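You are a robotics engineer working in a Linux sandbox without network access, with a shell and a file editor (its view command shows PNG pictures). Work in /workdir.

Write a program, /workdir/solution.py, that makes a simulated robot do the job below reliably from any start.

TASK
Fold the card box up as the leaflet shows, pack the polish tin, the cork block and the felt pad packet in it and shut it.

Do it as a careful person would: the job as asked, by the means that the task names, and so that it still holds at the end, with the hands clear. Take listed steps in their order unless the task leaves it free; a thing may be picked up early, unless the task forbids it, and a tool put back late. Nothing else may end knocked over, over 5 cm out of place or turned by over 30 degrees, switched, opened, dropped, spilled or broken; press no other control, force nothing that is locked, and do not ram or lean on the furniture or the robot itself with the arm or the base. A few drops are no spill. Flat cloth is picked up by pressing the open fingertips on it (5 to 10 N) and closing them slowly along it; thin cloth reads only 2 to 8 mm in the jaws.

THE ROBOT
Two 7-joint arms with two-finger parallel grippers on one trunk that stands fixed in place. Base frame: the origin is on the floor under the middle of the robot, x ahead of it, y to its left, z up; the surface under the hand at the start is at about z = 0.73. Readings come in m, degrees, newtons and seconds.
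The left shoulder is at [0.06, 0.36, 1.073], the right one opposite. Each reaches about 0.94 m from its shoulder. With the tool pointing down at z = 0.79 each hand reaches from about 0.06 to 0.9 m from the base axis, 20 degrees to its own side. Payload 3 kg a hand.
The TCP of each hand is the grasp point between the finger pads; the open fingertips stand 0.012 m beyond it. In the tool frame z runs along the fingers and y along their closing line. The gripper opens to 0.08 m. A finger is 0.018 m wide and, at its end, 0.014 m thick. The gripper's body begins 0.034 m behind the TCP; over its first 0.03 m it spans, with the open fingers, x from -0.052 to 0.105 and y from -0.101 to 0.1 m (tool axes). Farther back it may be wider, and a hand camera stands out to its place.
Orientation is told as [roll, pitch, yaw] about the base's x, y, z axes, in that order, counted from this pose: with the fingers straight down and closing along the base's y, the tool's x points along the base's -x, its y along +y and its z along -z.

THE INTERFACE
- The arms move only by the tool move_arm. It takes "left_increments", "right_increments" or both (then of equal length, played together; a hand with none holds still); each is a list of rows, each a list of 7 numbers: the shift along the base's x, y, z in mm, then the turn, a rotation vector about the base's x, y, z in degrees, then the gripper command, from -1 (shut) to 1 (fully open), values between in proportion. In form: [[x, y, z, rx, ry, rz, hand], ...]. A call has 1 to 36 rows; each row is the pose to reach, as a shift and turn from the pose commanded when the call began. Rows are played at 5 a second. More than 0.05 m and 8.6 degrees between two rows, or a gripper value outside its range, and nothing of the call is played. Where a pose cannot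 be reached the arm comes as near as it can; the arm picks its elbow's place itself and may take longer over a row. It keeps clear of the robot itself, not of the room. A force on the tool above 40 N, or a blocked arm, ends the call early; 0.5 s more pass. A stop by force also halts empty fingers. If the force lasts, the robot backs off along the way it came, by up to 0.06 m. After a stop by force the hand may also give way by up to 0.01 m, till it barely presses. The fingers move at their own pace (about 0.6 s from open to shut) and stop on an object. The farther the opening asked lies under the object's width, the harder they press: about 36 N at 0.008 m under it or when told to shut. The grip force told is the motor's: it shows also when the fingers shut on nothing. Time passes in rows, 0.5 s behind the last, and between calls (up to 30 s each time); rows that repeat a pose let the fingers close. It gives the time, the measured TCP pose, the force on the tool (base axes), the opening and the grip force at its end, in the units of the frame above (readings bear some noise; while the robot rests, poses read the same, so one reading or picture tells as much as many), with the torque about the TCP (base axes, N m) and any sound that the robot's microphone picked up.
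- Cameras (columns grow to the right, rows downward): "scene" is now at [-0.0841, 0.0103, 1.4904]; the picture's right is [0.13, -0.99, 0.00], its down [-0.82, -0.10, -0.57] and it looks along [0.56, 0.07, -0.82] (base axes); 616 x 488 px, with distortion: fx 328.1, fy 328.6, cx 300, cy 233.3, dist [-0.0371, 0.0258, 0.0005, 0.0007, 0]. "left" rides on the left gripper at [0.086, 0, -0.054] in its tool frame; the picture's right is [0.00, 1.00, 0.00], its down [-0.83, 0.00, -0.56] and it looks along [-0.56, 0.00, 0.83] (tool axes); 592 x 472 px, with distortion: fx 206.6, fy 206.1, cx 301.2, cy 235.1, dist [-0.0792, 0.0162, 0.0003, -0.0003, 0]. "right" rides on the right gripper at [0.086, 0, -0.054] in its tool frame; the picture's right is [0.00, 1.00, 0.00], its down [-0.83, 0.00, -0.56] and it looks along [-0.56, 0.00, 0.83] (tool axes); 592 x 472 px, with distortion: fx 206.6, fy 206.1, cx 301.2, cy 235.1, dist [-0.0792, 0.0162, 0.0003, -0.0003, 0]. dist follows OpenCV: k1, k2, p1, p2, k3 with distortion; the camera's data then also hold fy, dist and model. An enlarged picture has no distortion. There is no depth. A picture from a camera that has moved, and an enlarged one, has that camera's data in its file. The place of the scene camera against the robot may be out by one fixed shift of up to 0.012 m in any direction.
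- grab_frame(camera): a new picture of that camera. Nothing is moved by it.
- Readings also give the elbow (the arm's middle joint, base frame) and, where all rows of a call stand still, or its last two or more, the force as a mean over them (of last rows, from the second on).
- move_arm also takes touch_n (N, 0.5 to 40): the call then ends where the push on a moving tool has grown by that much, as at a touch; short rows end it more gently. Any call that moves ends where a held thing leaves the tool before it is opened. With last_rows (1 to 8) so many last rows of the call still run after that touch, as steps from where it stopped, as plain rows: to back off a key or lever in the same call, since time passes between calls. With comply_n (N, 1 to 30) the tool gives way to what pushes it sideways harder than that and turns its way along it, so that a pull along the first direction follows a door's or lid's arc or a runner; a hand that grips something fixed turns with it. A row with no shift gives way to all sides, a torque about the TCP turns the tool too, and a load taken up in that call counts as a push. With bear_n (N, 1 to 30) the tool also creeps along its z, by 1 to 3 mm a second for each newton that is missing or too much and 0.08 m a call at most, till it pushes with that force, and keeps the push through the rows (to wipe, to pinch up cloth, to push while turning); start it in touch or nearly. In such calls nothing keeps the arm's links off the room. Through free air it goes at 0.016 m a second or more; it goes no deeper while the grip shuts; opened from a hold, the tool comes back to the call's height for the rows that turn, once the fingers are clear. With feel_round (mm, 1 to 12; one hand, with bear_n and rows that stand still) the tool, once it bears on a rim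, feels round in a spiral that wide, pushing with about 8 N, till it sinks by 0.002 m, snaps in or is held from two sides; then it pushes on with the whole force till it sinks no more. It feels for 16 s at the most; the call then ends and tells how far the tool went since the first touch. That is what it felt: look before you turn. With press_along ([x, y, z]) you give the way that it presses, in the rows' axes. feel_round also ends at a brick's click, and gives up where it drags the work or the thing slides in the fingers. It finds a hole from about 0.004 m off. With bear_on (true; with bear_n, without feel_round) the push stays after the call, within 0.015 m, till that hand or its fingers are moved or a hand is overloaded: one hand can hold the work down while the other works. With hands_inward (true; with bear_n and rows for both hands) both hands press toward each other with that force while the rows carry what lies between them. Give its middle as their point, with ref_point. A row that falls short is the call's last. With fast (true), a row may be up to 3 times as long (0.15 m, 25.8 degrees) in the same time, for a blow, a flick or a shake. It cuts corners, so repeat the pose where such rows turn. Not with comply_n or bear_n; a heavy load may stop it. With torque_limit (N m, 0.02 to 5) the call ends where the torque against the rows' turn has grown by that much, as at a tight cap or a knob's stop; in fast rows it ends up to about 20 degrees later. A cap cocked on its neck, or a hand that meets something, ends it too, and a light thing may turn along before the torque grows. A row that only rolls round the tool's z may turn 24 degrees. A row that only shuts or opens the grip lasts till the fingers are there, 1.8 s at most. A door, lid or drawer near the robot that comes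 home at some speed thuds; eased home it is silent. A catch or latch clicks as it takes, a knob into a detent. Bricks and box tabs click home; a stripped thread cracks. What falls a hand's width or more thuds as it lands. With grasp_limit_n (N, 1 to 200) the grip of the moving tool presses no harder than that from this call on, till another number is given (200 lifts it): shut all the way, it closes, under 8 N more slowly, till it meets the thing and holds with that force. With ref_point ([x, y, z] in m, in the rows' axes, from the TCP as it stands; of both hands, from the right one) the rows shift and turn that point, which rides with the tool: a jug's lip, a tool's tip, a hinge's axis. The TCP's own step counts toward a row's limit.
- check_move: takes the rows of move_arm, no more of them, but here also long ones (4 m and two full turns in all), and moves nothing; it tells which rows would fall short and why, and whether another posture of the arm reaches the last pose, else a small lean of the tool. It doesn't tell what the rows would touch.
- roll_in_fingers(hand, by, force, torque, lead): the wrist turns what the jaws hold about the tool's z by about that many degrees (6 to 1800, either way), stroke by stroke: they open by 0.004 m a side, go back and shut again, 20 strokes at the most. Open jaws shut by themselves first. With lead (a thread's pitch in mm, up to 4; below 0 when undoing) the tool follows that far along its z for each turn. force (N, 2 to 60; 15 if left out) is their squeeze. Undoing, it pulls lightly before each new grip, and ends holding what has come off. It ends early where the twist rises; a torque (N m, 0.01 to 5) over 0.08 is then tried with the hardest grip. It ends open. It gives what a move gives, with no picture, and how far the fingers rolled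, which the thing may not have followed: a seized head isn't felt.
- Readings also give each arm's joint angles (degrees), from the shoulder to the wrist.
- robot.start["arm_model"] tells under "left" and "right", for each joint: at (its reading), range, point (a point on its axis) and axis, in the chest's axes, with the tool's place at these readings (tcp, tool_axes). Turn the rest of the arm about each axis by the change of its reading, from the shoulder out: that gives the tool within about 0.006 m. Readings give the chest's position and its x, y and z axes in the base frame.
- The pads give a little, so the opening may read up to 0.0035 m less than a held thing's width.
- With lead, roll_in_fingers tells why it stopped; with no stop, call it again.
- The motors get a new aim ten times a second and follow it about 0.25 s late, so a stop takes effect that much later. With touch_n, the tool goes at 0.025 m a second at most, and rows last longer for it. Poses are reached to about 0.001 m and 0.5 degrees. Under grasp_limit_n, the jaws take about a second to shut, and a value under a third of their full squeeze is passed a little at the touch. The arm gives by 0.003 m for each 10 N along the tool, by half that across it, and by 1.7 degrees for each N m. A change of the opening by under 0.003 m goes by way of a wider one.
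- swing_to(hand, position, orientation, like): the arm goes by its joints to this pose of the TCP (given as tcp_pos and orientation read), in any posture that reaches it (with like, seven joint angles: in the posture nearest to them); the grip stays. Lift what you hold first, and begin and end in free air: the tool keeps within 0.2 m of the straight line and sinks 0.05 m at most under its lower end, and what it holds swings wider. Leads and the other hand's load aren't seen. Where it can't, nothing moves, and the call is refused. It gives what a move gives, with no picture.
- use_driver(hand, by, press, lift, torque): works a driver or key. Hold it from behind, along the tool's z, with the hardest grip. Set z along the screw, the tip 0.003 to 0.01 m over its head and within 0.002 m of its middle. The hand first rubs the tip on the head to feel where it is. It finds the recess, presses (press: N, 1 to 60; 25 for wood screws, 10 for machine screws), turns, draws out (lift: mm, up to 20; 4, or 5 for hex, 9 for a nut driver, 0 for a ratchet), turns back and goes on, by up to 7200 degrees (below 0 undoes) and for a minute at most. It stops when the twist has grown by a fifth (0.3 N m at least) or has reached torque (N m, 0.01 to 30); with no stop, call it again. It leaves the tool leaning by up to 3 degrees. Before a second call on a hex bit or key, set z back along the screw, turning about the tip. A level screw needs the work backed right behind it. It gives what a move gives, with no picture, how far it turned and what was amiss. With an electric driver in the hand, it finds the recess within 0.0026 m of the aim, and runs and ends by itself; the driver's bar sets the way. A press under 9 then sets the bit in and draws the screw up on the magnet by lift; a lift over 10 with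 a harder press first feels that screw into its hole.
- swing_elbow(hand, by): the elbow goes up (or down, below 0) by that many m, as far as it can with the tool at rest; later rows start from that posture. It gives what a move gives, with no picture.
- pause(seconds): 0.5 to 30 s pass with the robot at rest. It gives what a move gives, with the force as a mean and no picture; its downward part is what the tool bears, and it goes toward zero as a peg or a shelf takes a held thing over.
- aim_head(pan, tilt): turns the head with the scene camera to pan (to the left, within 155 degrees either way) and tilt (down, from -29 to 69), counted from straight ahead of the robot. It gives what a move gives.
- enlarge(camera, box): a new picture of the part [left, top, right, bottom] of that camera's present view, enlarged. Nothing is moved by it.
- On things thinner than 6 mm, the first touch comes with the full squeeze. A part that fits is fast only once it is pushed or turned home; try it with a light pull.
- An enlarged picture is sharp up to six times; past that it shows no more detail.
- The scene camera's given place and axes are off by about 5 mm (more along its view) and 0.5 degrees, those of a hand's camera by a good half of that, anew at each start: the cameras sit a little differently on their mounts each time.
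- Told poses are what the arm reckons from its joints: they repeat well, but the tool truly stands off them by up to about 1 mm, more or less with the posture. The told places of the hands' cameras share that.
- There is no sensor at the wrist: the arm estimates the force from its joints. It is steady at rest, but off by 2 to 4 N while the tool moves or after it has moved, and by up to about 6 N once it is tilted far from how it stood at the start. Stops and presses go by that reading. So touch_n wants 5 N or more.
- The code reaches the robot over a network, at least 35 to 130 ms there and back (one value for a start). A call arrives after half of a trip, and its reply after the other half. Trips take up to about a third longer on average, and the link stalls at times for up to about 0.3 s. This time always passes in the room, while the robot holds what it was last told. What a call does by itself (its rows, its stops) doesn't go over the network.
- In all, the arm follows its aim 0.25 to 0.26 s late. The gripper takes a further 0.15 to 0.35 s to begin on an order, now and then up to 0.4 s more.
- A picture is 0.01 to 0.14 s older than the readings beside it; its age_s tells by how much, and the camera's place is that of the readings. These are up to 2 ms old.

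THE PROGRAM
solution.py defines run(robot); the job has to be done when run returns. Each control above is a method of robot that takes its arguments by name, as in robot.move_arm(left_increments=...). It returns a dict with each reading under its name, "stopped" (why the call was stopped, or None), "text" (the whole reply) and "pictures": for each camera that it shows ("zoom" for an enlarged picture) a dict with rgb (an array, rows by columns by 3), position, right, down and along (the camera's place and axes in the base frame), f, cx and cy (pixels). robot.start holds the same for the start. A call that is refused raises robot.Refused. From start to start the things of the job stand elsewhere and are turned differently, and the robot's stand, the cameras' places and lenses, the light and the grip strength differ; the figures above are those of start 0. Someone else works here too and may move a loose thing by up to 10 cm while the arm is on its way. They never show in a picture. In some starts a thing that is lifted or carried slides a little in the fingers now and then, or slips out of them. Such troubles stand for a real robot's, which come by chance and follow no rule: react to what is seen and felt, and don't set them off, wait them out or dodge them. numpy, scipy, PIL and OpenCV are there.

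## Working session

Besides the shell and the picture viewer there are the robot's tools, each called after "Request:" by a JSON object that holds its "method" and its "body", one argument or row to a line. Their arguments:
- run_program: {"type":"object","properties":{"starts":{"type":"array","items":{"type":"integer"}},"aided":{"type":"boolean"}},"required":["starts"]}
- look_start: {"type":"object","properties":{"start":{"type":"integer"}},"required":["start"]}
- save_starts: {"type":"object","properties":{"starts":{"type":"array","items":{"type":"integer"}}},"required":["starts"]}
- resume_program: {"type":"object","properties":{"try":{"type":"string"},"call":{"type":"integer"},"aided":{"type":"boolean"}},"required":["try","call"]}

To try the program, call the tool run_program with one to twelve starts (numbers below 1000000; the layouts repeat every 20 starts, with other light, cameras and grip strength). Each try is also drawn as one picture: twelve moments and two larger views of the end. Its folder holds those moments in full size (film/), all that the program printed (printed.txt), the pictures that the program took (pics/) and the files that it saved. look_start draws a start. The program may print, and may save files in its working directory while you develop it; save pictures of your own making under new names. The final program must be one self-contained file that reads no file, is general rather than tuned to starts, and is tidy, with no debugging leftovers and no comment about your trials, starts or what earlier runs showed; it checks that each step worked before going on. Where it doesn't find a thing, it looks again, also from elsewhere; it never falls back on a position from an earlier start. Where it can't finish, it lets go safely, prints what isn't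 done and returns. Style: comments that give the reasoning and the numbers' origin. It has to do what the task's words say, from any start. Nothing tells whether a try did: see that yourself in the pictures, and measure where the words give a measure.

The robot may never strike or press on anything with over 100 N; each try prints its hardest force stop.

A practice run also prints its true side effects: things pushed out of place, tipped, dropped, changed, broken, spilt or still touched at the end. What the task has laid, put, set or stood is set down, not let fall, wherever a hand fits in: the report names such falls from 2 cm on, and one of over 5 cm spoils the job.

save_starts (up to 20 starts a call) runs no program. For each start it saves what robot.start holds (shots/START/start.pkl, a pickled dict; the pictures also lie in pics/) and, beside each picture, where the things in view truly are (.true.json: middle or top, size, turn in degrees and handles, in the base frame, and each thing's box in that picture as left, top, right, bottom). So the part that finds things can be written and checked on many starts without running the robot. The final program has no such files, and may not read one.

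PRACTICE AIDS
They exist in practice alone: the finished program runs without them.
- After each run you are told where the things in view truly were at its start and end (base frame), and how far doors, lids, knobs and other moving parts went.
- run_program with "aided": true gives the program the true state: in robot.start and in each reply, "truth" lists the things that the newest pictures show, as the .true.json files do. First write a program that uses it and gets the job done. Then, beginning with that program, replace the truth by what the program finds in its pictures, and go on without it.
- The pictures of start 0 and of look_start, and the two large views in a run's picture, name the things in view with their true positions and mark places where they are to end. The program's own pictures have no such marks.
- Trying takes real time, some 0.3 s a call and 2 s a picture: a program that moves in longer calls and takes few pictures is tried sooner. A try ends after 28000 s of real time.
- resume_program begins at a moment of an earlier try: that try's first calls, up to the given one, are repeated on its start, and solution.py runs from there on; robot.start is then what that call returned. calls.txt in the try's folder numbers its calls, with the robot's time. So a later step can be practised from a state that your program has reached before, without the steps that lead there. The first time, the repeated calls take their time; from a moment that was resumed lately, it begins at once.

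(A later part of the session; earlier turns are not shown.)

Request:
{"method": "run_program", "body": {
  "starts": [112,113,114,115,116,117,118,119,120,121,122,124]
}}

```text
start 112: the program ran to its end; ended at 678 s after 375 calls; force stops 0; side effects: none; picture: runs/055_start112/film.png
truly, at the start (base frame, m): card box middle [0.444, 0.016, 0.731], turned -28.0 degrees; polish tin middle [0.578, -0.31, 0.74], turned -164.0 degrees; card box inside top [0.445, 0.018, 0.733], turned -28.0 degrees; cork block middle [0.362, -0.335, 0.739], turned -143.0 degrees; felt pad packet middle [0.538, 0.483, 0.74], turned -113.0 degrees; card box right front ear middle [0.485, -0.14, 0.731], turned to -0.0 degrees (shut 90.0, open 0.0); card box wall top middle [0.376, -0.11, 0.731], turned to -0.0 degrees (shut 90.0, open 0.0); card box inner wall middle [0.363, -0.134, 0.731], turned to 0.0 degrees (shut 90.0, open 0.0); card box front wall middle [0.389, -0.086, 0.731], turned to -0.0 degrees (shut 90.0, open 0.0); card box right side middle [0.541, -0.036, 0.731], turned to 0.0 degrees (shut 90.0, open 0.0); card box right lid wing middle [0.642, 0.17, 0.731], turned to 0.0 degrees (shut 90.0, open 0.0); card box lid middle [0.551, 0.215, 0.731], turned to 0.0 degrees (shut 90.0, open 0.0); card box right back ear middle [0.596, 0.065, 0.731], turned to 0.0 degrees (shut 90.0, open 0.0); card box back wall middle [0.499, 0.118, 0.731], turned to -0.0 degrees (shut 90.0, open 0.0); card box left front ear middle [0.291, -0.035, 0.731], turned to -0.0 degrees (shut 90.0, open 0.0); card box lid flap middle [0.602, 0.308, 0.731], turned to 0.0 degrees (shut 90.0, open 0.0)
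truly, at the end (base frame, m): card box middle [0.429, -0.103, 0.731], turned -2.0 degrees; card box wall top middle [0.427, -0.192, 0.779], turned to 94.9 degrees (shut 90.0, open 0.0); card box lid flap middle [0.427, -0.184, 0.761], turned to 87.3 degrees (shut 90.0, open 0.0); card box front wall middle [0.427, -0.195, 0.756], turned to 89.4 degrees (shut 90.0, open 0.0); card box inner wall middle [0.427, -0.188, 0.755], turned to 84.3 degrees (shut 90.0, open 0.0); card box lid middle [0.429, -0.096, 0.78], turned to 92.3 degrees (shut 90.0, open 0.0); card box back wall middle [0.432, -0.011, 0.756], turned to 87.4 degrees (shut 90.0, open 0.0); card box left side middle [0.343, -0.101, 0.756], turned to 89.8 degrees (shut 90.0, open 0.0); card box right side middle [0.516, -0.106, 0.756], turned to 89.8 degrees (shut 90.0, open 0.0); leaflet middle [0.827, 0.024, 0.863], turned -79.0 degrees
truly, parts that move: card box right front ear turns from 90 (shut) to 0 (open) degrees: -0 at the start, -60 to 147.4 on the way, 89.6 at the end; card box wall top turns from 90 (shut) to 0 (open) degrees: -0 at the start, -0 to 97.9 on the way, 94.9 at the end; card box inner wall turns from 90 (shut) to 0 (open) degrees: 0 at the start, -1.2 to 103.1 on the way, 84.3 at the end; card box front wall turns from 90 (shut) to 0 (open) degrees: -0 at the start, -0 to 90.6 on the way, 89.4 at the end; card box right side turns from 90 (shut) to 0 (open) degrees: 0 at the start, 0 to 155.3 on the way, 89.8 at the end; card box right lid wing turns from 90 (shut) to 0 (open) degrees: 0 at the start, 0 to 169.9 on the way, 98.4 at the end; card box lid turns from 90 (shut) to 0 (open) degrees: 0 at the start, -1.4 to 92.3 on the way, 92.3 at the end; card box right back ear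 turns from 90 (shut) to 0 (open) degrees: 0 at the start, -60 to 157.6 on the way, 89.4 at the end
The box is folded, packed and shut.

start 113: the program ran to its end; ended at 685 s after 373 calls; force stops 1, the hardest at 40 N; side effects: none; picture: runs/055_start113/film.png
truly, at the start (base frame, m): card box middle [0.551, 0.177, 0.731], turned -46.0 degrees; polish tin middle [0.5, -0.187, 0.74], turned -35.0 degrees; card box inside top [0.553, 0.178, 0.733], turned -46.0 degrees; cork block middle [0.62, -0.238, 0.739], turned -66.0 degrees; felt pad packet middle [0.574, 0.555, 0.74], turned -102.0 degrees; card box left back ear middle [0.556, 0.336, 0.731], turned to 0.0 degrees (shut 90.0, open 0.0); card box left side middle [0.474, 0.256, 0.731], turned to 0.0 degrees (shut 90.0, open 0.0); card box left lid wing middle [0.645, 0.409, 0.731], turned to 0.0 degrees (shut 90.0, open 0.0); card box back wall middle [0.634, 0.258, 0.731], turned to -0.0 degrees (shut 90.0, open 0.0); card box right front ear middle [0.545, 0.016, 0.731], turned to -0.0 degrees (shut 90.0, open 0.0); leaflet middle [0.867, 0.041, 0.863], turned -101.0 degrees; card box lid middle [0.713, 0.335, 0.731], turned to 0.0 degrees (shut 90.0, open 0.0); card box left front ear middle [0.39, 0.174, 0.731], turned to -0.0 degrees (shut 90.0, open 0.0); card box right side middle [0.629, 0.098, 0.731], turned to 0.0 degrees (shut 90.0, open 0.0); card box front wall middle [0.469, 0.096, 0.731], turned to -0.0 degrees (shut 90.0, open 0.0); card box right back ear middle [0.711, 0.178, 0.732], turned to 0.0 degrees (shut 90.0, open 0.0)
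truly, at the end (base frame, m): card box wall top middle [0.459, -0.181, 0.779], turned to 93.8 degrees (shut 90.0, open 0.0); card box front wall middle [0.459, -0.184, 0.756], turned to 89.4 degrees (shut 90.0, open 0.0); card box lid flap middle [0.46, -0.173, 0.757], turned to 86.2 degrees (shut 90.0, open 0.0); card box inner wall middle [0.459, -0.177, 0.755], turned to 85.4 degrees (shut 90.0, open 0.0); card box lid middle [0.465, -0.086, 0.778], turned to 93.5 degrees (shut 90.0, open 0.0); card box back wall middle [0.471, 0.0, 0.756], turned to 87.5 degrees (shut 90.0, open 0.0); card box left lid wing middle [0.385, -0.083, 0.759], turned to 96.8 degrees (shut 90.0, open 0.0); card box left side middle [0.378, -0.087, 0.756], turned to 89.6 degrees (shut 90.0, open 0.0); card box right side middle [0.551, -0.098, 0.756], turned to 89.6 degrees (shut 90.0, open 0.0); leaflet middle [0.867, 0.041, 0.863], turned -101.0 degrees
truly, parts that move: card box left back ear turns from 90 (shut) to 0 (open) degrees: 0 at the start, -62.8 to 160.7 on the way, 89.4 at the end; card box left side turns from 90 (shut) to 0 (open) degrees: 0 at the start, 0 to 156.1 on the way, 89.6 at the end; card box left lid wing turns from 90 (shut) to 0 (open) degrees: 0 at the start, 0 to 166.8 on the way, 96.8 at the end; card box back wall turns from 90 (shut) to 0 (open) degrees: -0 at the start, -2.5 to 87.5 on the way, 87.5 at the end; card box right front ear turns from 90 (shut) to 0 (open) degrees: -0 at the start, -62 to 149.6 on the way, 89.6 at the end; card box lid turns from 90 (shut) to 0 (open) degrees: 0 at the start, -1.5 to 93.5 on the way, 93.5 at the end; card box left front ear turns from 90 (shut) to 0 (open) degrees: -0 at the start, -62.8 to 150.5 on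 the way, 89.6 at the end; card box right side turns from 90 (shut) to 0 (open) degrees: 0 at the start, 0 to 155.9 on the way, 89.6 at the end
The box is folded, packed and shut.

start 114: the program ran to its end; ended at 678 s after 381 calls; force stops 0; side effects: none; picture: runs/055_start114/film.png
truly, at the start (base frame, m): card box middle [0.585, -0.097, 0.731], turned 18.0 degrees; polish tin middle [0.547, -0.355, 0.74], turned 42.0 degrees; card box inside top [0.585, -0.095, 0.733], turned 18.0 degrees; cork block middle [0.601, -0.5, 0.739], turned 160.0 degrees; felt pad packet middle [0.622, 0.308, 0.74], turned 10.0 degrees; card box lid middle [0.516, 0.119, 0.731], turned to -0.0 degrees (shut 90.0, open 0.0); card box left lid wing middle [0.419, 0.091, 0.731], turned to 0.0 degrees (shut 90.0, open 0.0); card box back wall middle [0.55, 0.014, 0.731], turned to -0.0 degrees (shut 90.0, open 0.0); card box left front ear middle [0.516, -0.242, 0.731], turned to -0.0 degrees (shut 90.0, open 0.0); card box left back ear middle [0.445, -0.021, 0.731], turned to 0.0 degrees (shut 90.0, open 0.0); card box lid flap middle [0.483, 0.22, 0.731], turned to 0.0 degrees (shut 90.0, open 0.0); card box right lid wing middle [0.611, 0.153, 0.731], turned to 0.0 degrees (shut 90.0, open 0.0); card box right back ear middle [0.655, 0.047, 0.731], turned to 0.0 degrees (shut 90.0, open 0.0); card box left side middle [0.48, -0.131, 0.731], turned to 0.0 degrees (shut 90.0, open 0.0); card box wall top middle [0.629, -0.233, 0.731], turned to -0.0 degrees (shut 90.0, open 0.0); card box inner wall middle [0.638, -0.258, 0.731], turned to 0.0 degrees (shut 90.0, open 0.0)
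truly, at the end (base frame, m): card box wall top middle [0.532, -0.201, 0.779], turned to 90.8 degrees (shut 90.0, open 0.0); card box lid flap middle [0.532, -0.193, 0.759], turned to 86.9 degrees (shut 90.0, open 0.0); card box front wall middle [0.532, -0.205, 0.756], turned to 89.4 degrees (shut 90.0, open 0.0); card box inner wall middle [0.532, -0.198, 0.756], turned to 88.4 degrees (shut 90.0, open 0.0); card box lid middle [0.531, -0.106, 0.779], turned to 92.7 degrees (shut 90.0, open 0.0); card box back wall middle [0.53, -0.02, 0.756], turned to 87.4 degrees (shut 90.0, open 0.0); card box left lid wing middle [0.451, -0.11, 0.761], turned to 97.9 degrees (shut 90.0, open 0.0); card box right lid wing middle [0.61, -0.108, 0.761], turned to 98.2 degrees (shut 90.0, open 0.0); card box left side middle [0.444, -0.114, 0.756], turned to 89.4 degrees (shut 90.0, open 0.0); card box right side middle [0.617, -0.112, 0.756], turned to 89.3 degrees (shut 90.0, open 0.0); leaflet middle [0.929, -0.137, 0.863], turned -84.0 degrees
truly, parts that move: card box lid turns from 90 (shut) to 0 (open) degrees: -0 at the start, -1.8 to 92.7 on the way, 92.7 at the end; card box left lid wing turns from 90 (shut) to 0 (open) degrees: 0 at the start, -1.1 to 168.5 on the way, 97.9 at the end; card box back wall turns from 90 (shut) to 0 (open) degrees: -0 at the start, -0.3 to 87.4 on the way, 87.4 at the end; card box left front ear turns from 90 (shut) to 0 (open) degrees: -0 at the start, -60.6 to 150.6 on the way, 89.6 at the end; card box left back ear turns from 90 (shut) to 0 (open) degrees: 0 at the start, -60.6 to 160.4 on the way, 89.7 at the end; card box lid flap turns from 90 (shut) to 0 (open) degrees: 0 at the start, 0 to 130.6 on the way, 86.9 at the end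; card box right lid wing turns from 90 (shut) to 0 (open) degrees: 0 at the start, 0 to 169.3 on the way, 98.2 at the end; card box right back ear turns from 90 (shut) to 0 (open) degrees: 0 at the start, -37.3 to 156 on the way, 89.5 at the end
The box is folded, packed and shut.

start 115: the program ran to its end; ended at 705 s after 384 calls; force stops 0; side effects: none; picture: runs/055_start115/film.png
truly, at the start (base frame, m): card box middle [0.655, -0.027, 0.731], turned -2.0 degrees; polish tin middle [0.492, -0.199, 0.74], turned 37.0 degrees; card box inside top [0.655, -0.025, 0.733], turned -2.0 degrees; cork block middle [0.659, -0.299, 0.739], turned -94.0 degrees; felt pad packet middle [0.797, 0.466, 0.74], turned -39.0 degrees; card box left lid wing middle [0.562, 0.206, 0.731], turned to 0.0 degrees (shut 90.0, open 0.0); card box left front ear middle [0.541, -0.141, 0.731], turned to -0.0 degrees (shut 90.0, open 0.0); card box lid flap middle [0.666, 0.305, 0.731], turned to 0.0 degrees (shut 90.0, open 0.0); card box lid middle [0.662, 0.199, 0.731], turned to 0.0 degrees (shut 90.0, open 0.0); card box left back ear middle [0.548, 0.092, 0.731], turned to 0.0 degrees (shut 90.0, open 0.0); card box inner wall middle [0.649, -0.197, 0.731], turned to 0.0 degrees (shut 90.0, open 0.0); card box wall top middle [0.65, -0.17, 0.731], turned to -0.0 degrees (shut 90.0, open 0.0); card box front wall middle [0.651, -0.143, 0.731], turned to -0.0 degrees (shut 90.0, open 0.0); card box back wall middle [0.659, 0.089, 0.731], turned to -0.0 degrees (shut 90.0, open 0.0); card box left side middle [0.544, -0.023, 0.731], turned to 0.0 degrees (shut 90.0, open 0.0); card box right lid wing middle [0.763, 0.199, 0.731], turned to 0.0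 degrees (shut 90.0, open 0.0)
truly, at the end (base frame, m): card box wall top middle [0.52, -0.198, 0.779], turned to 91.3 degrees (shut 90.0, open 0.0); card box lid flap middle [0.52, -0.19, 0.76], turned to 87.0 degrees (shut 90.0, open 0.0); card box front wall middle [0.52, -0.201, 0.756], turned to 89.4 degrees (shut 90.0, open 0.0); card box inner wall middle [0.52, -0.194, 0.756], turned to 87.9 degrees (shut 90.0, open 0.0); card box lid middle [0.521, -0.102, 0.779], turned to 92.6 degrees (shut 90.0, open 0.0); card box back wall middle [0.522, -0.017, 0.756], turned to 87.4 degrees (shut 90.0, open 0.0); card box left lid wing middle [0.442, -0.104, 0.761], turned to 98.0 degrees (shut 90.0, open 0.0); card box right side middle [0.608, -0.111, 0.756], turned to 89.3 degrees (shut 90.0, open 0.0); card box left side middle [0.434, -0.108, 0.756], turned to 89.8 degrees (shut 90.0, open 0.0); leaflet middle [0.908, -0.137, 0.863], turned -87.0 degrees
truly, parts that move: card box left lid wing turns from 90 (shut) to 0 (open) degrees: 0 at the start, -2 to 169.1 on the way, 98 at the end; card box left front ear turns from 90 (shut) to 0 (open) degrees: -0 at the start, -64.4 to 148.2 on the way, 89.6 at the end; card box lid flap turns from 90 (shut) to 0 (open) degrees: 0 at the start, 0 to 132.4 on the way, 87 at the end; card box lid turns from 90 (shut) to 0 (open) degrees: 0 at the start, -1.7 to 92.6 on the way, 92.6 at the end; card box left back ear turns from 90 (shut) to 0 (open) degrees: 0 at the start, -64.4 to 160.9 on the way, 89.4 at the end; card box inner wall turns from 90 (shut) to 0 (open) degrees: 0 at the start, -1.2 to 105 on the way, 87.9 at the end; card box wall top turns from 90 (shut) to 0 (open) degrees: -0 at the start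, -0 to 98.2 on the way, 91.3 at the end; card box front wall turns from 90 (shut) to 0 (open) degrees: -0 at the start, -0 to 90.5 on the way, 89.4 at the end
Moving the felt pad packet: stopped in row 33 (left hand): the held thing left the tool; the commanded pose is now the measured one
The box is folded, packed and shut.

start 116: the program ran to its end; ended at 728 s after 411 calls; force stops 1, the hardest at 40 N; side effects: none; picture: runs/055_start116/film.png
truly, at the start (base frame, m): card box middle [0.634, -0.103, 0.731], turned 35.0 degrees; polish tin middle [0.512, -0.365, 0.74], turned 27.0 degrees; card box inside top [0.633, -0.102, 0.733], turned 35.0 degrees; cork block middle [0.742, -0.363, 0.739], turned -115.0 degrees; felt pad packet middle [0.676, 0.331, 0.74], turned 121.0 degrees; card box right lid wing middle [0.585, 0.143, 0.731], turned to 0.0 degrees (shut 90.0, open 0.0); card box right back ear middle [0.658, 0.055, 0.731], turned to 0.0 degrees (shut 90.0, open 0.0); card box lid middle [0.504, 0.082, 0.731], turned to -0.0 degrees (shut 90.0, open 0.0); card box back wall middle [0.568, -0.008, 0.731], turned to -0.0 degrees (shut 90.0, open 0.0); card box right side middle [0.725, -0.039, 0.731], turned to 0.0 degrees (shut 90.0, open 0.0); card box lid flap middle [0.443, 0.169, 0.731], turned to 0.0 degrees (shut 90.0, open 0.0); leaflet middle [0.939, 0.11, 0.863], turned -73.0 degrees; card box left lid wing middle [0.42, 0.027, 0.731], turned to 0.0 degrees (shut 90.0, open 0.0); card box left front ear middle [0.612, -0.263, 0.731], turned to -0.0 degrees (shut 90.0, open 0.0); card box left back ear middle [0.478, -0.072, 0.731], turned to 0.0 degrees (shut 90.0, open 0.0); card box left side middle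 [0.544, -0.167, 0.731], turned to 0.0 degrees (shut 90.0, open 0.0)
truly, at the end (base frame, m): card box middle [0.528, -0.11, 0.731], turned 0.0 degrees; card box wall top middle [0.528, -0.198, 0.779], turned to 91.2 degrees (shut 90.0, open 0.0); card box lid flap middle [0.528, -0.19, 0.763], turned to 87.9 degrees (shut 90.0, open 0.0); card box front wall middle [0.528, -0.202, 0.756], turned to 89.4 degrees (shut 90.0, open 0.0); card box lid middle [0.528, -0.103, 0.781], turned to 91.6 degrees (shut 90.0, open 0.0); card box back wall middle [0.528, -0.017, 0.756], turned to 87.4 degrees (shut 90.0, open 0.0); card box left side middle [0.441, -0.11, 0.756], turned to 89.4 degrees (shut 90.0, open 0.0); card box right side middle [0.615, -0.11, 0.756], turned to 89.3 degrees (shut 90.0, open 0.0); leaflet middle [0.939, 0.11, 0.863], turned -73.0 degrees
truly, parts that move: card box right lid wing turns from 90 (shut) to 0 (open) degrees: 0 at the start, 0 to 169.3 on the way, 98.2 at the end; card box right back ear turns from 90 (shut) to 0 (open) degrees: 0 at the start, -42.7 to 157.2 on the way, 90.3 at the end; card box lid turns from 90 (shut) to 0 (open) degrees: -0 at the start, -1.4 to 91.6 on the way, 91.6 at the end; card box back wall turns from 90 (shut) to 0 (open) degrees: -0 at the start, -0.3 to 87.4 on the way, 87.4 at the end; card box right side turns from 90 (shut) to 0 (open) degrees: 0 at the start, 0 to 150.5 on the way, 89.3 at the end; card box lid flap turns from 90 (shut) to 0 (open) degrees: 0 at the start, 0 to 130.2 on the way, 87.9 at the end; card box left lid wing turns from 90 (shut) to 0 (open) degrees: 0 at the start, -2.2 to 168.5 on the way, 97.7 at the end; card box left front ear turns from 90 (shut) to 0 (open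) degrees: -0 at the start, -61.9 to 151 on the way, 89.6 at the end
The box is folded, packed and shut.

start 117: the program ran to its end; ended at 689 s after 386 calls; force stops 0; side effects: none; picture: runs/055_start117/film.png
truly, at the start (base frame, m): card box middle [0.53, -0.098, 0.731], turned 20.0 degrees; polish tin middle [0.411, -0.44, 0.74], turned -147.0 degrees; card box inside top [0.53, -0.096, 0.733], turned 20.0 degrees; cork block middle [0.584, -0.385, 0.739], turned 122.0 degrees; felt pad packet middle [0.566, 0.355, 0.74], turned 58.0 degrees; card box right lid wing middle [0.547, 0.153, 0.731], turned to 0.0 degrees (shut 90.0, open 0.0); card box lid middle [0.453, 0.115, 0.731], turned to 0.0 degrees (shut 90.0, open 0.0); card box lid flap middle [0.417, 0.215, 0.731], turned to 0.0 degrees (shut 90.0, open 0.0); card box right back ear middle [0.595, 0.048, 0.731], turned to 0.0 degrees (shut 90.0, open 0.0); card box back wall middle [0.491, 0.011, 0.731], turned to -0.0 degrees (shut 90.0, open 0.0); card box left lid wing middle [0.357, 0.084, 0.731], turned to 0.0 degrees (shut 90.0, open 0.0); card box left back ear middle [0.387, -0.027, 0.731], turned to 0.0 degrees (shut 90.0, open 0.0); card box left front ear middle [0.466, -0.246, 0.731], turned to -0.0 degrees (shut 90.0, open 0.0); card box inner wall middle [0.588, -0.257, 0.731], turned to 0.0 degrees (shut 90.0, open 0.0); card box right side middle [0.634, -0.06, 0.731], turned to 0.0 degrees (shut 90.0, open 0.0); card box wall top middle [0.579, -0.232, 0.731], turned to -0.0 degrees (shut 90.0, open 0.0)
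truly, at the end (base frame, m): card box wall top middle [0.473, -0.19, 0.779], turned to 91.4 degrees (shut 90.0, open 0.0); card box lid flap middle [0.472, -0.182, 0.76], turned to 87.2 degrees (shut 90.0, open 0.0); card box front wall middle [0.473, -0.193, 0.756], turned to 89.4 degrees (shut 90.0, open 0.0); card box inner wall middle [0.473, -0.186, 0.756], turned to 87.7 degrees (shut 90.0, open 0.0); card box lid middle [0.47, -0.094, 0.78], turned to 92.4 degrees (shut 90.0, open 0.0); card box back wall middle [0.468, -0.009, 0.756], turned to 87.4 degrees (shut 90.0, open 0.0); card box left lid wing middle [0.391, -0.1, 0.761], turned to 97.7 degrees (shut 90.0, open 0.0); card box left side middle [0.383, -0.104, 0.756], turned to 89.4 degrees (shut 90.0, open 0.0); card box right side middle [0.557, -0.099, 0.756], turned to 89.5 degrees (shut 90.0, open 0.0); leaflet middle [0.822, -0.079, 0.863], turned -91.0 degrees
truly, parts that move: card box right lid wing turns from 90 (shut) to 0 (open) degrees: 0 at the start, 0 to 171.2 on the way, 99.2 at the end; card box lid turns from 90 (shut) to 0 (open) degrees: 0 at the start, -1.7 to 92.4 on the way, 92.4 at the end; card box lid flap turns from 90 (shut) to 0 (open) degrees: 0 at the start, 0 to 129.8 on the way, 87.2 at the end; card box right back ear turns from 90 (shut) to 0 (open) degrees: 0 at the start, -62.6 to 157.1 on the way, 89.4 at the end; card box back wall turns from 90 (shut) to 0 (open) degrees: -0 at the start, -0.5 to 87.4 on the way, 87.4 at the end; card box left lid wing turns from 90 (shut) to 0 (open) degrees: 0 at the start, 0 to 168.5 on the way, 97.7 at the end; card box left back ear turns from 90 (shut) to 0 (open) degrees: 0 at the start, -62 to 160.8 on the way, 89.4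 at the end; card box left front ear turns from 90 (shut) to 0 (open) degrees: -0 at the start, -62 to 149.2 on the way, 89.6 at the end
Moving the cork block: stopped in row 9 (right hand): the held thing left the tool; the commanded pose is now the measured one
The box is folded, packed and shut.

start 118: the program ran to its end; ended at 657 s after 361 calls; force stops 0; side effects: none; picture: runs/055_start118/film.png
truly, at the start (base frame, m): card box middle [0.617, -0.029, 0.731], turned 1.0 degrees; polish tin middle [0.541, -0.353, 0.74], turned 129.0 degrees; card box inside top [0.617, -0.027, 0.733], turned 1.0 degrees; cork block middle [0.659, -0.32, 0.739], turned 30.0 degrees; felt pad packet middle [0.55, 0.424, 0.74], turned 58.0 degrees; card box lid middle [0.612, 0.198, 0.731], turned to 0.0 degrees (shut 90.0, open 0.0); card box back wall middle [0.615, 0.087, 0.731], turned to -0.0 degrees (shut 90.0, open 0.0); card box right lid wing middle [0.713, 0.203, 0.731], turned to 0.0 degrees (shut 90.0, open 0.0); card box right back ear middle [0.725, 0.089, 0.731], turned to 0.0 degrees (shut 90.0, open 0.0); card box left lid wing middle [0.511, 0.199, 0.731], turned to 0.0 degrees (shut 90.0, open 0.0); card box left back ear middle [0.504, 0.084, 0.731], turned to 0.0 degrees (shut 90.0, open 0.0); card box lid flap middle [0.61, 0.304, 0.731], turned to 0.0 degrees (shut 90.0, open 0.0); leaflet middle [0.875, 0.05, 0.863], turned -80.0 degrees; card box inner wall middle [0.621, -0.199, 0.731], turned to 0.0 degrees (shut 90.0, open 0.0); card box right side middle [0.728, -0.026, 0.731], turned to 0.0 degrees (shut 90.0, open 0.0); card box wall top middle [0.62, -0.172, 0.731], turned to -0.0 degrees (shut 90.0, open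 0.0)
truly, at the end (base frame, m): card box wall top middle [0.487, -0.192, 0.779], turned to 94.2 degrees (shut 90.0, open 0.0); card box lid flap middle [0.487, -0.184, 0.76], turned to 87.1 degrees (shut 90.0, open 0.0); card box front wall middle [0.487, -0.196, 0.756], turned to 89.4 degrees (shut 90.0, open 0.0); card box lid middle [0.486, -0.097, 0.78], turned to 92.5 degrees (shut 90.0, open 0.0); card box back wall middle [0.485, -0.011, 0.756], turned to 87.4 degrees (shut 90.0, open 0.0); card box left lid wing middle [0.407, -0.101, 0.761], turned to 97.7 degrees (shut 90.0, open 0.0); card box left side middle [0.4, -0.105, 0.756], turned to 89.7 degrees (shut 90.0, open 0.0); card box right side middle [0.573, -0.103, 0.756], turned to 89.7 degrees (shut 90.0, open 0.0); leaflet middle [0.875, 0.05, 0.863], turned -80.0 degrees
truly, parts that move: card box lid turns from 90 (shut) to 0 (open) degrees: 0 at the start, -1.3 to 92.5 on the way, 92.5 at the end; card box back wall turns from 90 (shut) to 0 (open) degrees: -0 at the start, -0.5 to 90.6 on the way, 87.4 at the end; card box right lid wing turns from 90 (shut) to 0 (open) degrees: 0 at the start, 0 to 168.9 on the way, 97.8 at the end; card box right back ear turns from 90 (shut) to 0 (open) degrees: 0 at the start, -63.6 to 157.5 on the way, 89.4 at the end; card box left lid wing turns from 90 (shut) to 0 (open) degrees: 0 at the start, -0.6 to 168.7 on the way, 97.7 at the end; card box left back ear turns from 90 (shut) to 0 (open) degrees: 0 at the start, -66.4 to 159.6 on the way, 89.4 at the end; card box lid flap turns from 90 (shut) to 0 (open) degrees: 0 at the start, 0 to 130.9 on the way, 87.1 at the end; card box inner wall turns from 90 (shut) to 0 (open) degrees: 0 at the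 start, -1 to 105.6 on the way, 85 at the end
The box is folded, packed and shut.

start 119: the program ran to its end; ended at 651 s after 365 calls; force stops 2, the hardest at 40 N; side effects: none; picture: runs/055_start119/film.png
truly, at the start (base frame, m): card box middle [0.491, 0.088, 0.731], turned 11.0 degrees; polish tin middle [0.547, -0.174, 0.74], turned -131.0 degrees; card box inside top [0.49, 0.09, 0.733], turned 11.0 degrees; cork block middle [0.423, -0.269, 0.739], turned 8.0 degrees; felt pad packet middle [0.666, 0.395, 0.74], turned -17.0 degrees; card box inner wall middle [0.524, -0.078, 0.731], turned to 0.0 degrees (shut 90.0, open 0.0); card box wall top middle [0.519, -0.052, 0.731], turned to -0.0 degrees (shut 90.0, open 0.0); card box front wall middle [0.513, -0.025, 0.731], turned to -0.0 degrees (shut 90.0, open 0.0); card box left front ear middle [0.405, -0.048, 0.731], turned to -0.0 degrees (shut 90.0, open 0.0); card box right front ear middle [0.622, -0.005, 0.731], turned to -0.0 degrees (shut 90.0, open 0.0); card box right back ear middle [0.576, 0.223, 0.731], turned to 0.0 degrees (shut 90.0, open 0.0); card box right lid wing middle [0.544, 0.333, 0.731], turned to 0.0 degrees (shut 90.0, open 0.0); card box back wall middle [0.468, 0.202, 0.731], turned to -0.0 degrees (shut 90.0, open 0.0); card box lid middle [0.446, 0.31, 0.731], turned to 0.0 degrees (shut 90.0, open 0.0); card box right side middle [0.599, 0.11, 0.731], turned to 0.0 degrees (shut 90.0, open 0.0); card box left side middle [0.382, 0.067, 0.731], turned to 0.0 degrees (shut 90.0, open 0.0)
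truly, at the end (base frame, m): card box middle [0.471, -0.11, 0.731], turned 1.0 degrees; card box inside top [0.471, -0.109, 0.733], turned 1.0 degrees; card box wall top middle [0.472, -0.199, 0.779], turned to 92.2 degrees (shut 90.0, open 0.0); card box lid flap middle [0.472, -0.191, 0.762], turned to 87.7 degrees (shut 90.0, open 0.0); card box front wall middle [0.472, -0.202, 0.756], turned to 89.4 degrees (shut 90.0, open 0.0); card box inner wall middle [0.472, -0.195, 0.756], turned to 86.9 degrees (shut 90.0, open 0.0); card box lid middle [0.471, -0.103, 0.781], turned to 91.8 degrees (shut 90.0, open 0.0); card box left lid wing middle [0.391, -0.108, 0.762], turned to 97.0 degrees (shut 90.0, open 0.0); card box back wall middle [0.47, -0.018, 0.756], turned to 87.4 degrees (shut 90.0, open 0.0); card box left side middle [0.384, -0.112, 0.756], turned to 89.6 degrees (shut 90.0, open 0.0); card box right side middle [0.558, -0.109, 0.756], turned to 89.4 degrees (shut 90.0, open 0.0); leaflet middle [0.845, 0.13, 0.863], turned -94.0 degrees
truly, parts that move: card box inner wall turns from 90 (shut) to 0 (open) degrees: 0 at the start, -1.2 to 106.1 on the way, 86.9 at the end; card box wall top turns from 90 (shut) to 0 (open) degrees: -0 at the start, -0 to 97.8 on the way, 92.2 at the end; card box front wall turns from 90 (shut) to 0 (open) degrees: -0 at the start, -0 to 90.8 on the way, 89.4 at the end; card box left front ear turns from 90 (shut) to 0 (open) degrees: -0 at the start, -64.4 to 149.9 on the way, 89.6 at the end; card box right front ear turns from 90 (shut) to 0 (open) degrees: -0 at the start, -56.5 to 146.8 on the way, 89.6 at the end; card box right back ear turns from 90 (shut) to 0 (open) degrees: 0 at the start, -56.4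 to 159 on the way, 90.5 at the end; card box right lid wing turns from 90 (shut) to 0 (open) degrees: 0 at the start, 0 to 169.4 on the way, 98.3 at the end; card box back wall turns from 90 (shut) to 0 (open) degrees: -0 at the start, -0.3 to 87.4 on the way, 87.4 at the end
The box is folded, packed and shut.

start 120: the program ran to its end; ended at 663 s after 380 calls; force stops 0; side effects: none; picture: runs/055_start120/film.png
truly, at the start (base frame, m): card box middle [0.466, -0.038, 0.731], turned -1.0 degrees; polish tin middle [0.607, -0.302, 0.74], turned 137.0 degrees; card box inside top [0.466, -0.036, 0.733], turned -1.0 degrees; cork block middle [0.368, -0.333, 0.739], turned 13.0 degrees; felt pad packet middle [0.453, 0.5, 0.74], turned 62.0 degrees; card box right lid wing middle [0.57, 0.19, 0.731], turned to 0.0 degrees (shut 90.0, open 0.0); card box lid middle [0.469, 0.188, 0.731], turned to 0.0 degrees (shut 90.0, open 0.0); card box right front ear middle [0.575, -0.157, 0.731], turned to -0.0 degrees (shut 90.0, open 0.0); card box back wall middle [0.468, 0.078, 0.731], turned to -0.0 degrees (shut 90.0, open 0.0); card box right back ear middle [0.578, 0.076, 0.731], turned to 0.0 degrees (shut 90.0, open 0.0); card box inner wall middle [0.464, -0.208, 0.731], turned to 0.0 degrees (shut 90.0, open 0.0); card box lid flap middle [0.471, 0.294, 0.731], turned to 0.0 degrees (shut 90.0, open 0.0); card box wall top middle [0.464, -0.181, 0.731], turned to -0.0 degrees (shut 90.0, open 0.0); card box front wall middle [0.464, -0.154, 0.731], turned to -0.0 degrees (shut 90.0, open 0.0); card box left lid wing middle [0.368, 0.193, 0.731], turned to 0.0 degrees (shut 90.0, open 0.0); card box left back ear middle [0.357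, 0.079, 0.731], turned to 0.0 degrees (shut 90.0, open 0.0)
truly, at the end (base frame, m): card box wall top middle [0.406, -0.187, 0.779], turned to 93.4 degrees (shut 90.0, open 0.0); card box lid flap middle [0.406, -0.178, 0.76], turned to 86.9 degrees (shut 90.0, open 0.0); card box front wall middle [0.406, -0.19, 0.756], turned to 89.4 degrees (shut 90.0, open 0.0); card box inner wall middle [0.406, -0.183, 0.755], turned to 85.7 degrees (shut 90.0, open 0.0); card box lid middle [0.405, -0.091, 0.779], turned to 92.7 degrees (shut 90.0, open 0.0); card box back wall middle [0.405, -0.005, 0.756], turned to 87.4 degrees (shut 90.0, open 0.0); card box left lid wing middle [0.326, -0.094, 0.761], turned to 98.0 degrees (shut 90.0, open 0.0); card box left side middle [0.319, -0.098, 0.756], turned to 89.6 degrees (shut 90.0, open 0.0); card box right side middle [0.492, -0.098, 0.756], turned to 89.6 degrees (shut 90.0, open 0.0); leaflet middle [0.818, 0.144, 0.863], turned -107.0 degrees
truly, parts that move: card box right lid wing turns from 90 (shut) to 0 (open) degrees: 0 at the start, 0 to 171.4 on the way, 99.1 at the end; card box lid turns from 90 (shut) to 0 (open) degrees: 0 at the start, -1.5 to 92.7 on the way, 92.7 at the end; card box right front ear turns from 90 (shut) to 0 (open) degrees: -0 at the start, -61.6 to 148.3 on the way, 89.6 at the end; card box back wall turns from 90 (shut) to 0 (open) degrees: -0 at the start, -0.4 to 87.4 on the way, 87.4 at the end; card box right back ear turns from 90 (shut) to 0 (open) degrees: 0 at the start, -61.5 to 157.8 on the way, 89.4 at the end; card box inner wall turns from 90 (shut) to 0 (open) degrees: 0 at the start, -1.2 to 103.2 on the way, 85.7 at the end; card box lid flap turns from 90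 (shut) to 0 (open) degrees: 0 at the start, 0 to 129.2 on the way, 86.9 at the end; card box wall top turns from 90 (shut) to 0 (open) degrees: -0 at the start, -0 to 97.1 on the way, 93.4 at the end
The box is folded, packed and shut.

start 121: the program ran to its end; ended at 659 s after 355 calls; force stops 0; side effects: none; picture: runs/055_start121/film.png
truly, at the start (base frame, m): card box middle [0.619, 0.207, 0.731], turned 172.0 degrees; polish tin middle [0.764, -0.22, 0.74], turned 79.0 degrees; card box inside top [0.619, 0.205, 0.733], turned 172.0 degrees; cork block middle [0.659, -0.213, 0.739], turned 84.0 degrees; felt pad packet middle [0.587, 0.492, 0.74], turned 114.0 degrees; card box front wall middle [0.636, 0.322, 0.731], turned to -0.0 degrees (shut 90.0, open 0.0); card box wall top middle [0.64, 0.349, 0.731], turned to -0.0 degrees (shut 90.0, open 0.0); card box inner wall middle [0.644, 0.375, 0.731], turned to 0.0 degrees (shut 90.0, open 0.0); card box right front ear middle [0.527, 0.339, 0.731], turned to -0.0 degrees (shut 90.0, open 0.0); card box right side middle [0.51, 0.223, 0.731], turned to 0.0 degrees (shut 90.0, open 0.0); card box left front ear middle [0.745, 0.307, 0.731], turned to -0.0 degrees (shut 90.0, open 0.0); card box left side middle [0.729, 0.191, 0.731], turned to 0.0 degrees (shut 90.0, open 0.0); card box lid flap middle [0.571, -0.122, 0.731], turned to 0.0 degrees (shut 90.0, open 0.0); card box back wall middle [0.602, 0.093, 0.731], turned to -0.0 degrees (shut 90.0, open 0.0); card box right back ear middle [0.493, 0.109, 0.731], turned to 0.0 degrees (shut 90.0, open 0.0); card box lid middle [0.586, -0.017, 0.731], turned to 0.0 degrees (shut 90.0, open 0.0)
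truly, at the end (base frame, m): card box middle [0.524, 0.103, 0.731], turned -179.0 degrees; card box wall top middle [0.522, 0.191, 0.779], turned to 91.1 degrees (shut 90.0, open 0.0); card box lid flap middle [0.522, 0.183, 0.76], turned to 87.1 degrees (shut 90.0, open 0.0); card box front wall middle [0.521, 0.194, 0.756], turned to 89.4 degrees (shut 90.0, open 0.0); card box inner wall middle [0.522, 0.187, 0.756], turned to 88.0 degrees (shut 90.0, open 0.0); card box lid middle [0.524, 0.096, 0.78], turned to 92.4 degrees (shut 90.0, open 0.0); card box back wall middle [0.526, 0.01, 0.756], turned to 87.4 degrees (shut 90.0, open 0.0); card box right lid wing middle [0.445, 0.097, 0.761], turned to 98.9 degrees (shut 90.0, open 0.0); card box right side middle [0.437, 0.1, 0.756], turned to 89.3 degrees (shut 90.0, open 0.0); card box left side middle [0.611, 0.105, 0.756], turned to 89.3 degrees (shut 90.0, open 0.0)
truly, parts that move: card box front wall turns from 90 (shut) to 0 (open) degrees: -0 at the start, -0 to 90.6 on the way, 89.4 at the end; card box wall top turns from 90 (shut) to 0 (open) degrees: -0 at the start, -0 to 98 on the way, 91.1 at the end; card box inner wall turns from 90 (shut) to 0 (open) degrees: 0 at the start, -1.2 to 108.5 on the way, 88 at the end; card box right front ear turns from 90 (shut) to 0 (open) degrees: -0 at the start, -64.2 to 150.3 on the way, 89.6 at the end; card box right side turns from 90 (shut) to 0 (open) degrees: 0 at the start, -1.6 to 156.5 on the way, 89.3 at the end; card box left front ear turns from 90 (shut) to 0 (open) degrees: -0 at the start, -36.7 to 146.5 on the way, 89.6 at the end; card box left side turns from 90 (shut) to 0 (open) degrees: 0 at the start, 0 to 149 on the way, 89.3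 at the end; card box lid flap turns from 90 (shut) to 0 (open) degrees: 0 at the start, 0 to 131.7 on the way, 87.1 at the end
The box is folded, packed and shut.

start 122: the program ran to its end; ended at 653 s after 376 calls; force stops 1, the hardest at 40 N; side effects: none; picture: runs/055_start122/film.png
truly, at the start (base frame, m): card box middle [0.624, 0.066, 0.731], turned 12.0 degrees; polish tin middle [0.788, -0.149, 0.74], turned -154.0 degrees; card box inside top [0.624, 0.068, 0.733], turned 12.0 degrees; cork block middle [0.675, -0.195, 0.739], turned 176.0 degrees; felt pad packet middle [0.622, 0.607, 0.74], turned 67.0 degrees; card box inner wall middle [0.659, -0.101, 0.731], turned to 0.0 degrees (shut 90.0, open 0.0); card box wall top middle [0.653, -0.074, 0.731], turned to -0.0 degrees (shut 90.0, open 0.0); card box front wall middle [0.648, -0.047, 0.731], turned to -0.0 degrees (shut 90.0, open 0.0); card box left front ear middle [0.54, -0.071, 0.731], turned to -0.0 degrees (shut 90.0, open 0.0); card box right front ear middle [0.756, -0.027, 0.731], turned to -0.0 degrees (shut 90.0, open 0.0); card box left lid wing middle [0.48, 0.27, 0.731], turned to 0.0 degrees (shut 90.0, open 0.0); card box left back ear middle [0.493, 0.157, 0.731], turned to 0.0 degrees (shut 90.0, open 0.0); card box lid middle [0.579, 0.288, 0.731], turned to 0.0 degrees (shut 90.0, open 0.0); card box back wall middle [0.601, 0.179, 0.731], turned to -0.0 degrees (shut 90.0, open 0.0); card box lid flap middle [0.558, 0.391, 0.731], turned to 0.0 degrees (shut 90.0, open 0.0); card box left side middle [0.516, 0.044, 0.731], turned to 0.0 degrees (shut 90.0, open 0.0)
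truly, at the end (base frame, m): card box middle [0.525, -0.102, 0.731], turned 0.0 degrees; card box inside top [0.525, -0.1, 0.733], turned 0.0 degrees; card box wall top middle [0.525, -0.191, 0.779], turned to 91.8 degrees (shut 90.0, open 0.0); card box lid flap middle [0.525, -0.182, 0.761], turned to 87.3 degrees (shut 90.0, open 0.0); card box front wall middle [0.525, -0.194, 0.756], turned to 89.4 degrees (shut 90.0, open 0.0); card box inner wall middle [0.525, -0.187, 0.756], turned to 87.3 degrees (shut 90.0, open 0.0); card box lid middle [0.525, -0.095, 0.78], turned to 92.3 degrees (shut 90.0, open 0.0); card box back wall middle [0.524, -0.009, 0.756], turned to 87.4 degrees (shut 90.0, open 0.0); card box left lid wing middle [0.445, -0.099, 0.761], turned to 97.3 degrees (shut 90.0, open 0.0); card box left side middle [0.438, -0.103, 0.756], turned to 89.6 degrees (shut 90.0, open 0.0); card box right side middle [0.612, -0.102, 0.756], turned to 89.4 degrees (shut 90.0, open 0.0)
truly, parts that move: card box inner wall turns from 90 (shut) to 0 (open) degrees: 0 at the start, -1.3 to 109.7 on the way, 87.3 at the end; card box wall top turns from 90 (shut) to 0 (open) degrees: -0 at the start, -0 to 98.2 on the way, 91.8 at the end; card box front wall turns from 90 (shut) to 0 (open) degrees: -0 at the start, -0 to 90.6 on the way, 89.4 at the end; card box left front ear turns from 90 (shut) to 0 (open) degrees: -0 at the start, -63.1 to 150.9 on the way, 89.6 at the end; card box right front ear turns from 90 (shut) to 0 (open) degrees: -0 at the start, -40.3 to 144.8 on the way, 89.6 at the end; card box left lid wing turns from 90 (shut) to 0 (open) degrees: 0 at the start, -1 to 168 on the way, 97.3 at the end; card box left back ear turns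 from 90 (shut) to 0 (open) degrees: 0 at the start, -63.1 to 161 on the way, 89.4 at the end; card box lid turns from 90 (shut) to 0 (open) degrees: 0 at the start, -1.5 to 92.3 on the way, 92.3 at the end
The box is folded, packed and shut.

start 124: the program ran to its end; ended at 683 s after 387 calls; force stops 2, the hardest at 40 N; side effects: none; picture: runs/055_start124/film.png
truly, at the start (base frame, m): card box middle [0.484, -0.104, 0.731], turned 14.0 degrees; polish tin middle [0.305, -0.28, 0.74], turned 47.0 degrees; card box inside top [0.483, -0.103, 0.733], turned 14.0 degrees; cork block middle [0.416, -0.376, 0.739], turned -132.0 degrees; felt pad packet middle [0.428, 0.382, 0.74], turned 178.0 degrees; leaflet middle [0.763, 0.069, 0.863], turned -95.0 degrees; card box right lid wing middle [0.527, 0.143, 0.731], turned to 0.0 degrees (shut 90.0, open 0.0); card box right back ear middle [0.563, 0.034, 0.731], turned to 0.0 degrees (shut 90.0, open 0.0); card box lid middle [0.43, 0.115, 0.731], turned to 0.0 degrees (shut 90.0, open 0.0); card box back wall middle [0.456, 0.008, 0.731], turned to -0.0 degrees (shut 90.0, open 0.0); card box right side middle [0.591, -0.078, 0.731], turned to 0.0 degrees (shut 90.0, open 0.0); card box lid flap middle [0.404, 0.218, 0.731], turned to 0.0 degrees (shut 90.0, open 0.0); card box inner wall middle [0.524, -0.27, 0.731], turned to 0.0 degrees (shut 90.0, open 0.0); card box left lid wing middle [0.331, 0.094, 0.731], turned to 0.0 degrees (shut 90.0, open 0.0); card box wall top middle [0.518, -0.243, 0.731], turned to -0.0 degrees (shut 90.0, open 0.0); card box left back ear middle [0.349, -0.019, 0.731], turned to 0.0 degrees (shut 90.0, open 0.0)
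truly, at the end (base frame, m): card box wall top middle [0.392, -0.187, 0.779], turned to 94.7 degrees (shut 90.0, open 0.0); card box front wall middle [0.393, -0.191, 0.756], turned to 89.4 degrees (shut 90.0, open 0.0); card box lid flap middle [0.392, -0.179, 0.758], turned to 86.6 degrees (shut 90.0, open 0.0); card box inner wall middle [0.392, -0.184, 0.755], turned to 84.5 degrees (shut 90.0, open 0.0); card box lid middle [0.389, -0.092, 0.779], turned to 93.1 degrees (shut 90.0, open 0.0); card box back wall middle [0.386, -0.006, 0.756], turned to 87.4 degrees (shut 90.0, open 0.0); card box left lid wing middle [0.31, -0.098, 0.76], turned to 98.2 degrees (shut 90.0, open 0.0); card box left side middle [0.303, -0.102, 0.756], turned to 89.8 degrees (shut 90.0, open 0.0); card box right side middle [0.476, -0.096, 0.756], turned to 89.8 degrees (shut 90.0, open 0.0); leaflet middle [0.763, 0.069, 0.863], turned -95.0 degrees
truly, parts that move: card box right lid wing turns from 90 (shut) to 0 (open) degrees: 0 at the start, 0 to 170.6 on the way, 98.8 at the end; card box right back ear turns from 90 (shut) to 0 (open) degrees: 0 at the start, -67.4 to 157.8 on the way, 89.4 at the end; card box lid turns from 90 (shut) to 0 (open) degrees: 0 at the start, -1.7 to 93.1 on the way, 93.1 at the end; card box back wall turns from 90 (shut) to 0 (open) degrees: -0 at the start, -0.1 to 87.4 on the way, 87.4 at the end; card box right side turns from 90 (shut) to 0 (open) degrees: 0 at the start, 0 to 157.6 on the way, 89.8 at the end; card box lid flap turns from 90 (shut) to 0 (open) degrees: 0 at the start, 0 to 129.9 on the way, 86.6 at the end; card box inner wall turns from 90 (shut) to 0 (open) degrees: 0 at the start, -1.2 to 106.5 on the way, 84.5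 at the end; card box left lid wing turns from 90 (shut) to 0 (open) degrees: 0 at the start, 0 to 169.6 on the way, 98.2 at the end
The box is folded, packed and shut.
```

```bash
cd /workdir; ls runs | tail -15; ls runs/055_start115 runs/055_start115/pics | head -80; wc solution.py
```

```text
052_start27
053_start27
054_start27
055_start112
055_start113
055_start114
055_start115
055_start116
055_start117
055_start118
055_start119
055_start120
055_start121
055_start122
055_start124
runs/055_start115:
calls.txt
film
film.png
pics
printed.txt
solution.py

runs/055_start115/pics:
000_left.json
000_left.png
000_right.json
000_right.png
000_scene.json
000_scene.png
003_left.json
003_left.png
004_right.json
004_right.png
008_left.json
008_left.png
009_right.json
009_right.png
014_right.json
014_right.png
025_right.json
025_right.png
030_right.json
030_right.png
041_right.json
041_right.png
045_left.json
045_left.png
046_right.json
046_right.png
060_left.json
060_left.png
061_right.json
061_right.png
064_left.json
064_left.png
065_right.json
065_right.png
079_left.json
079_left.png
080_right.json
080_right.png
083_left.json
083_left.png
084_right.json
084_right.png
086_left.json
086_left.png
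087_right.json
087_right.png
090_left.json
090_left.png
091_right.json
091_right.png
093_left.json
093_left.png
094_right.json
094_right.png
127_left.json
127_left.png
128_right.json
128_right.png
159_left.json
159_left.png
160_right.json
160_right.png
179_left.json
179_left.png
180_right.json
180_right.png
205_left.json
205_left.png
206_right.json
206_right.png
242_left.json
  2021  12352 100514 solution.py
```

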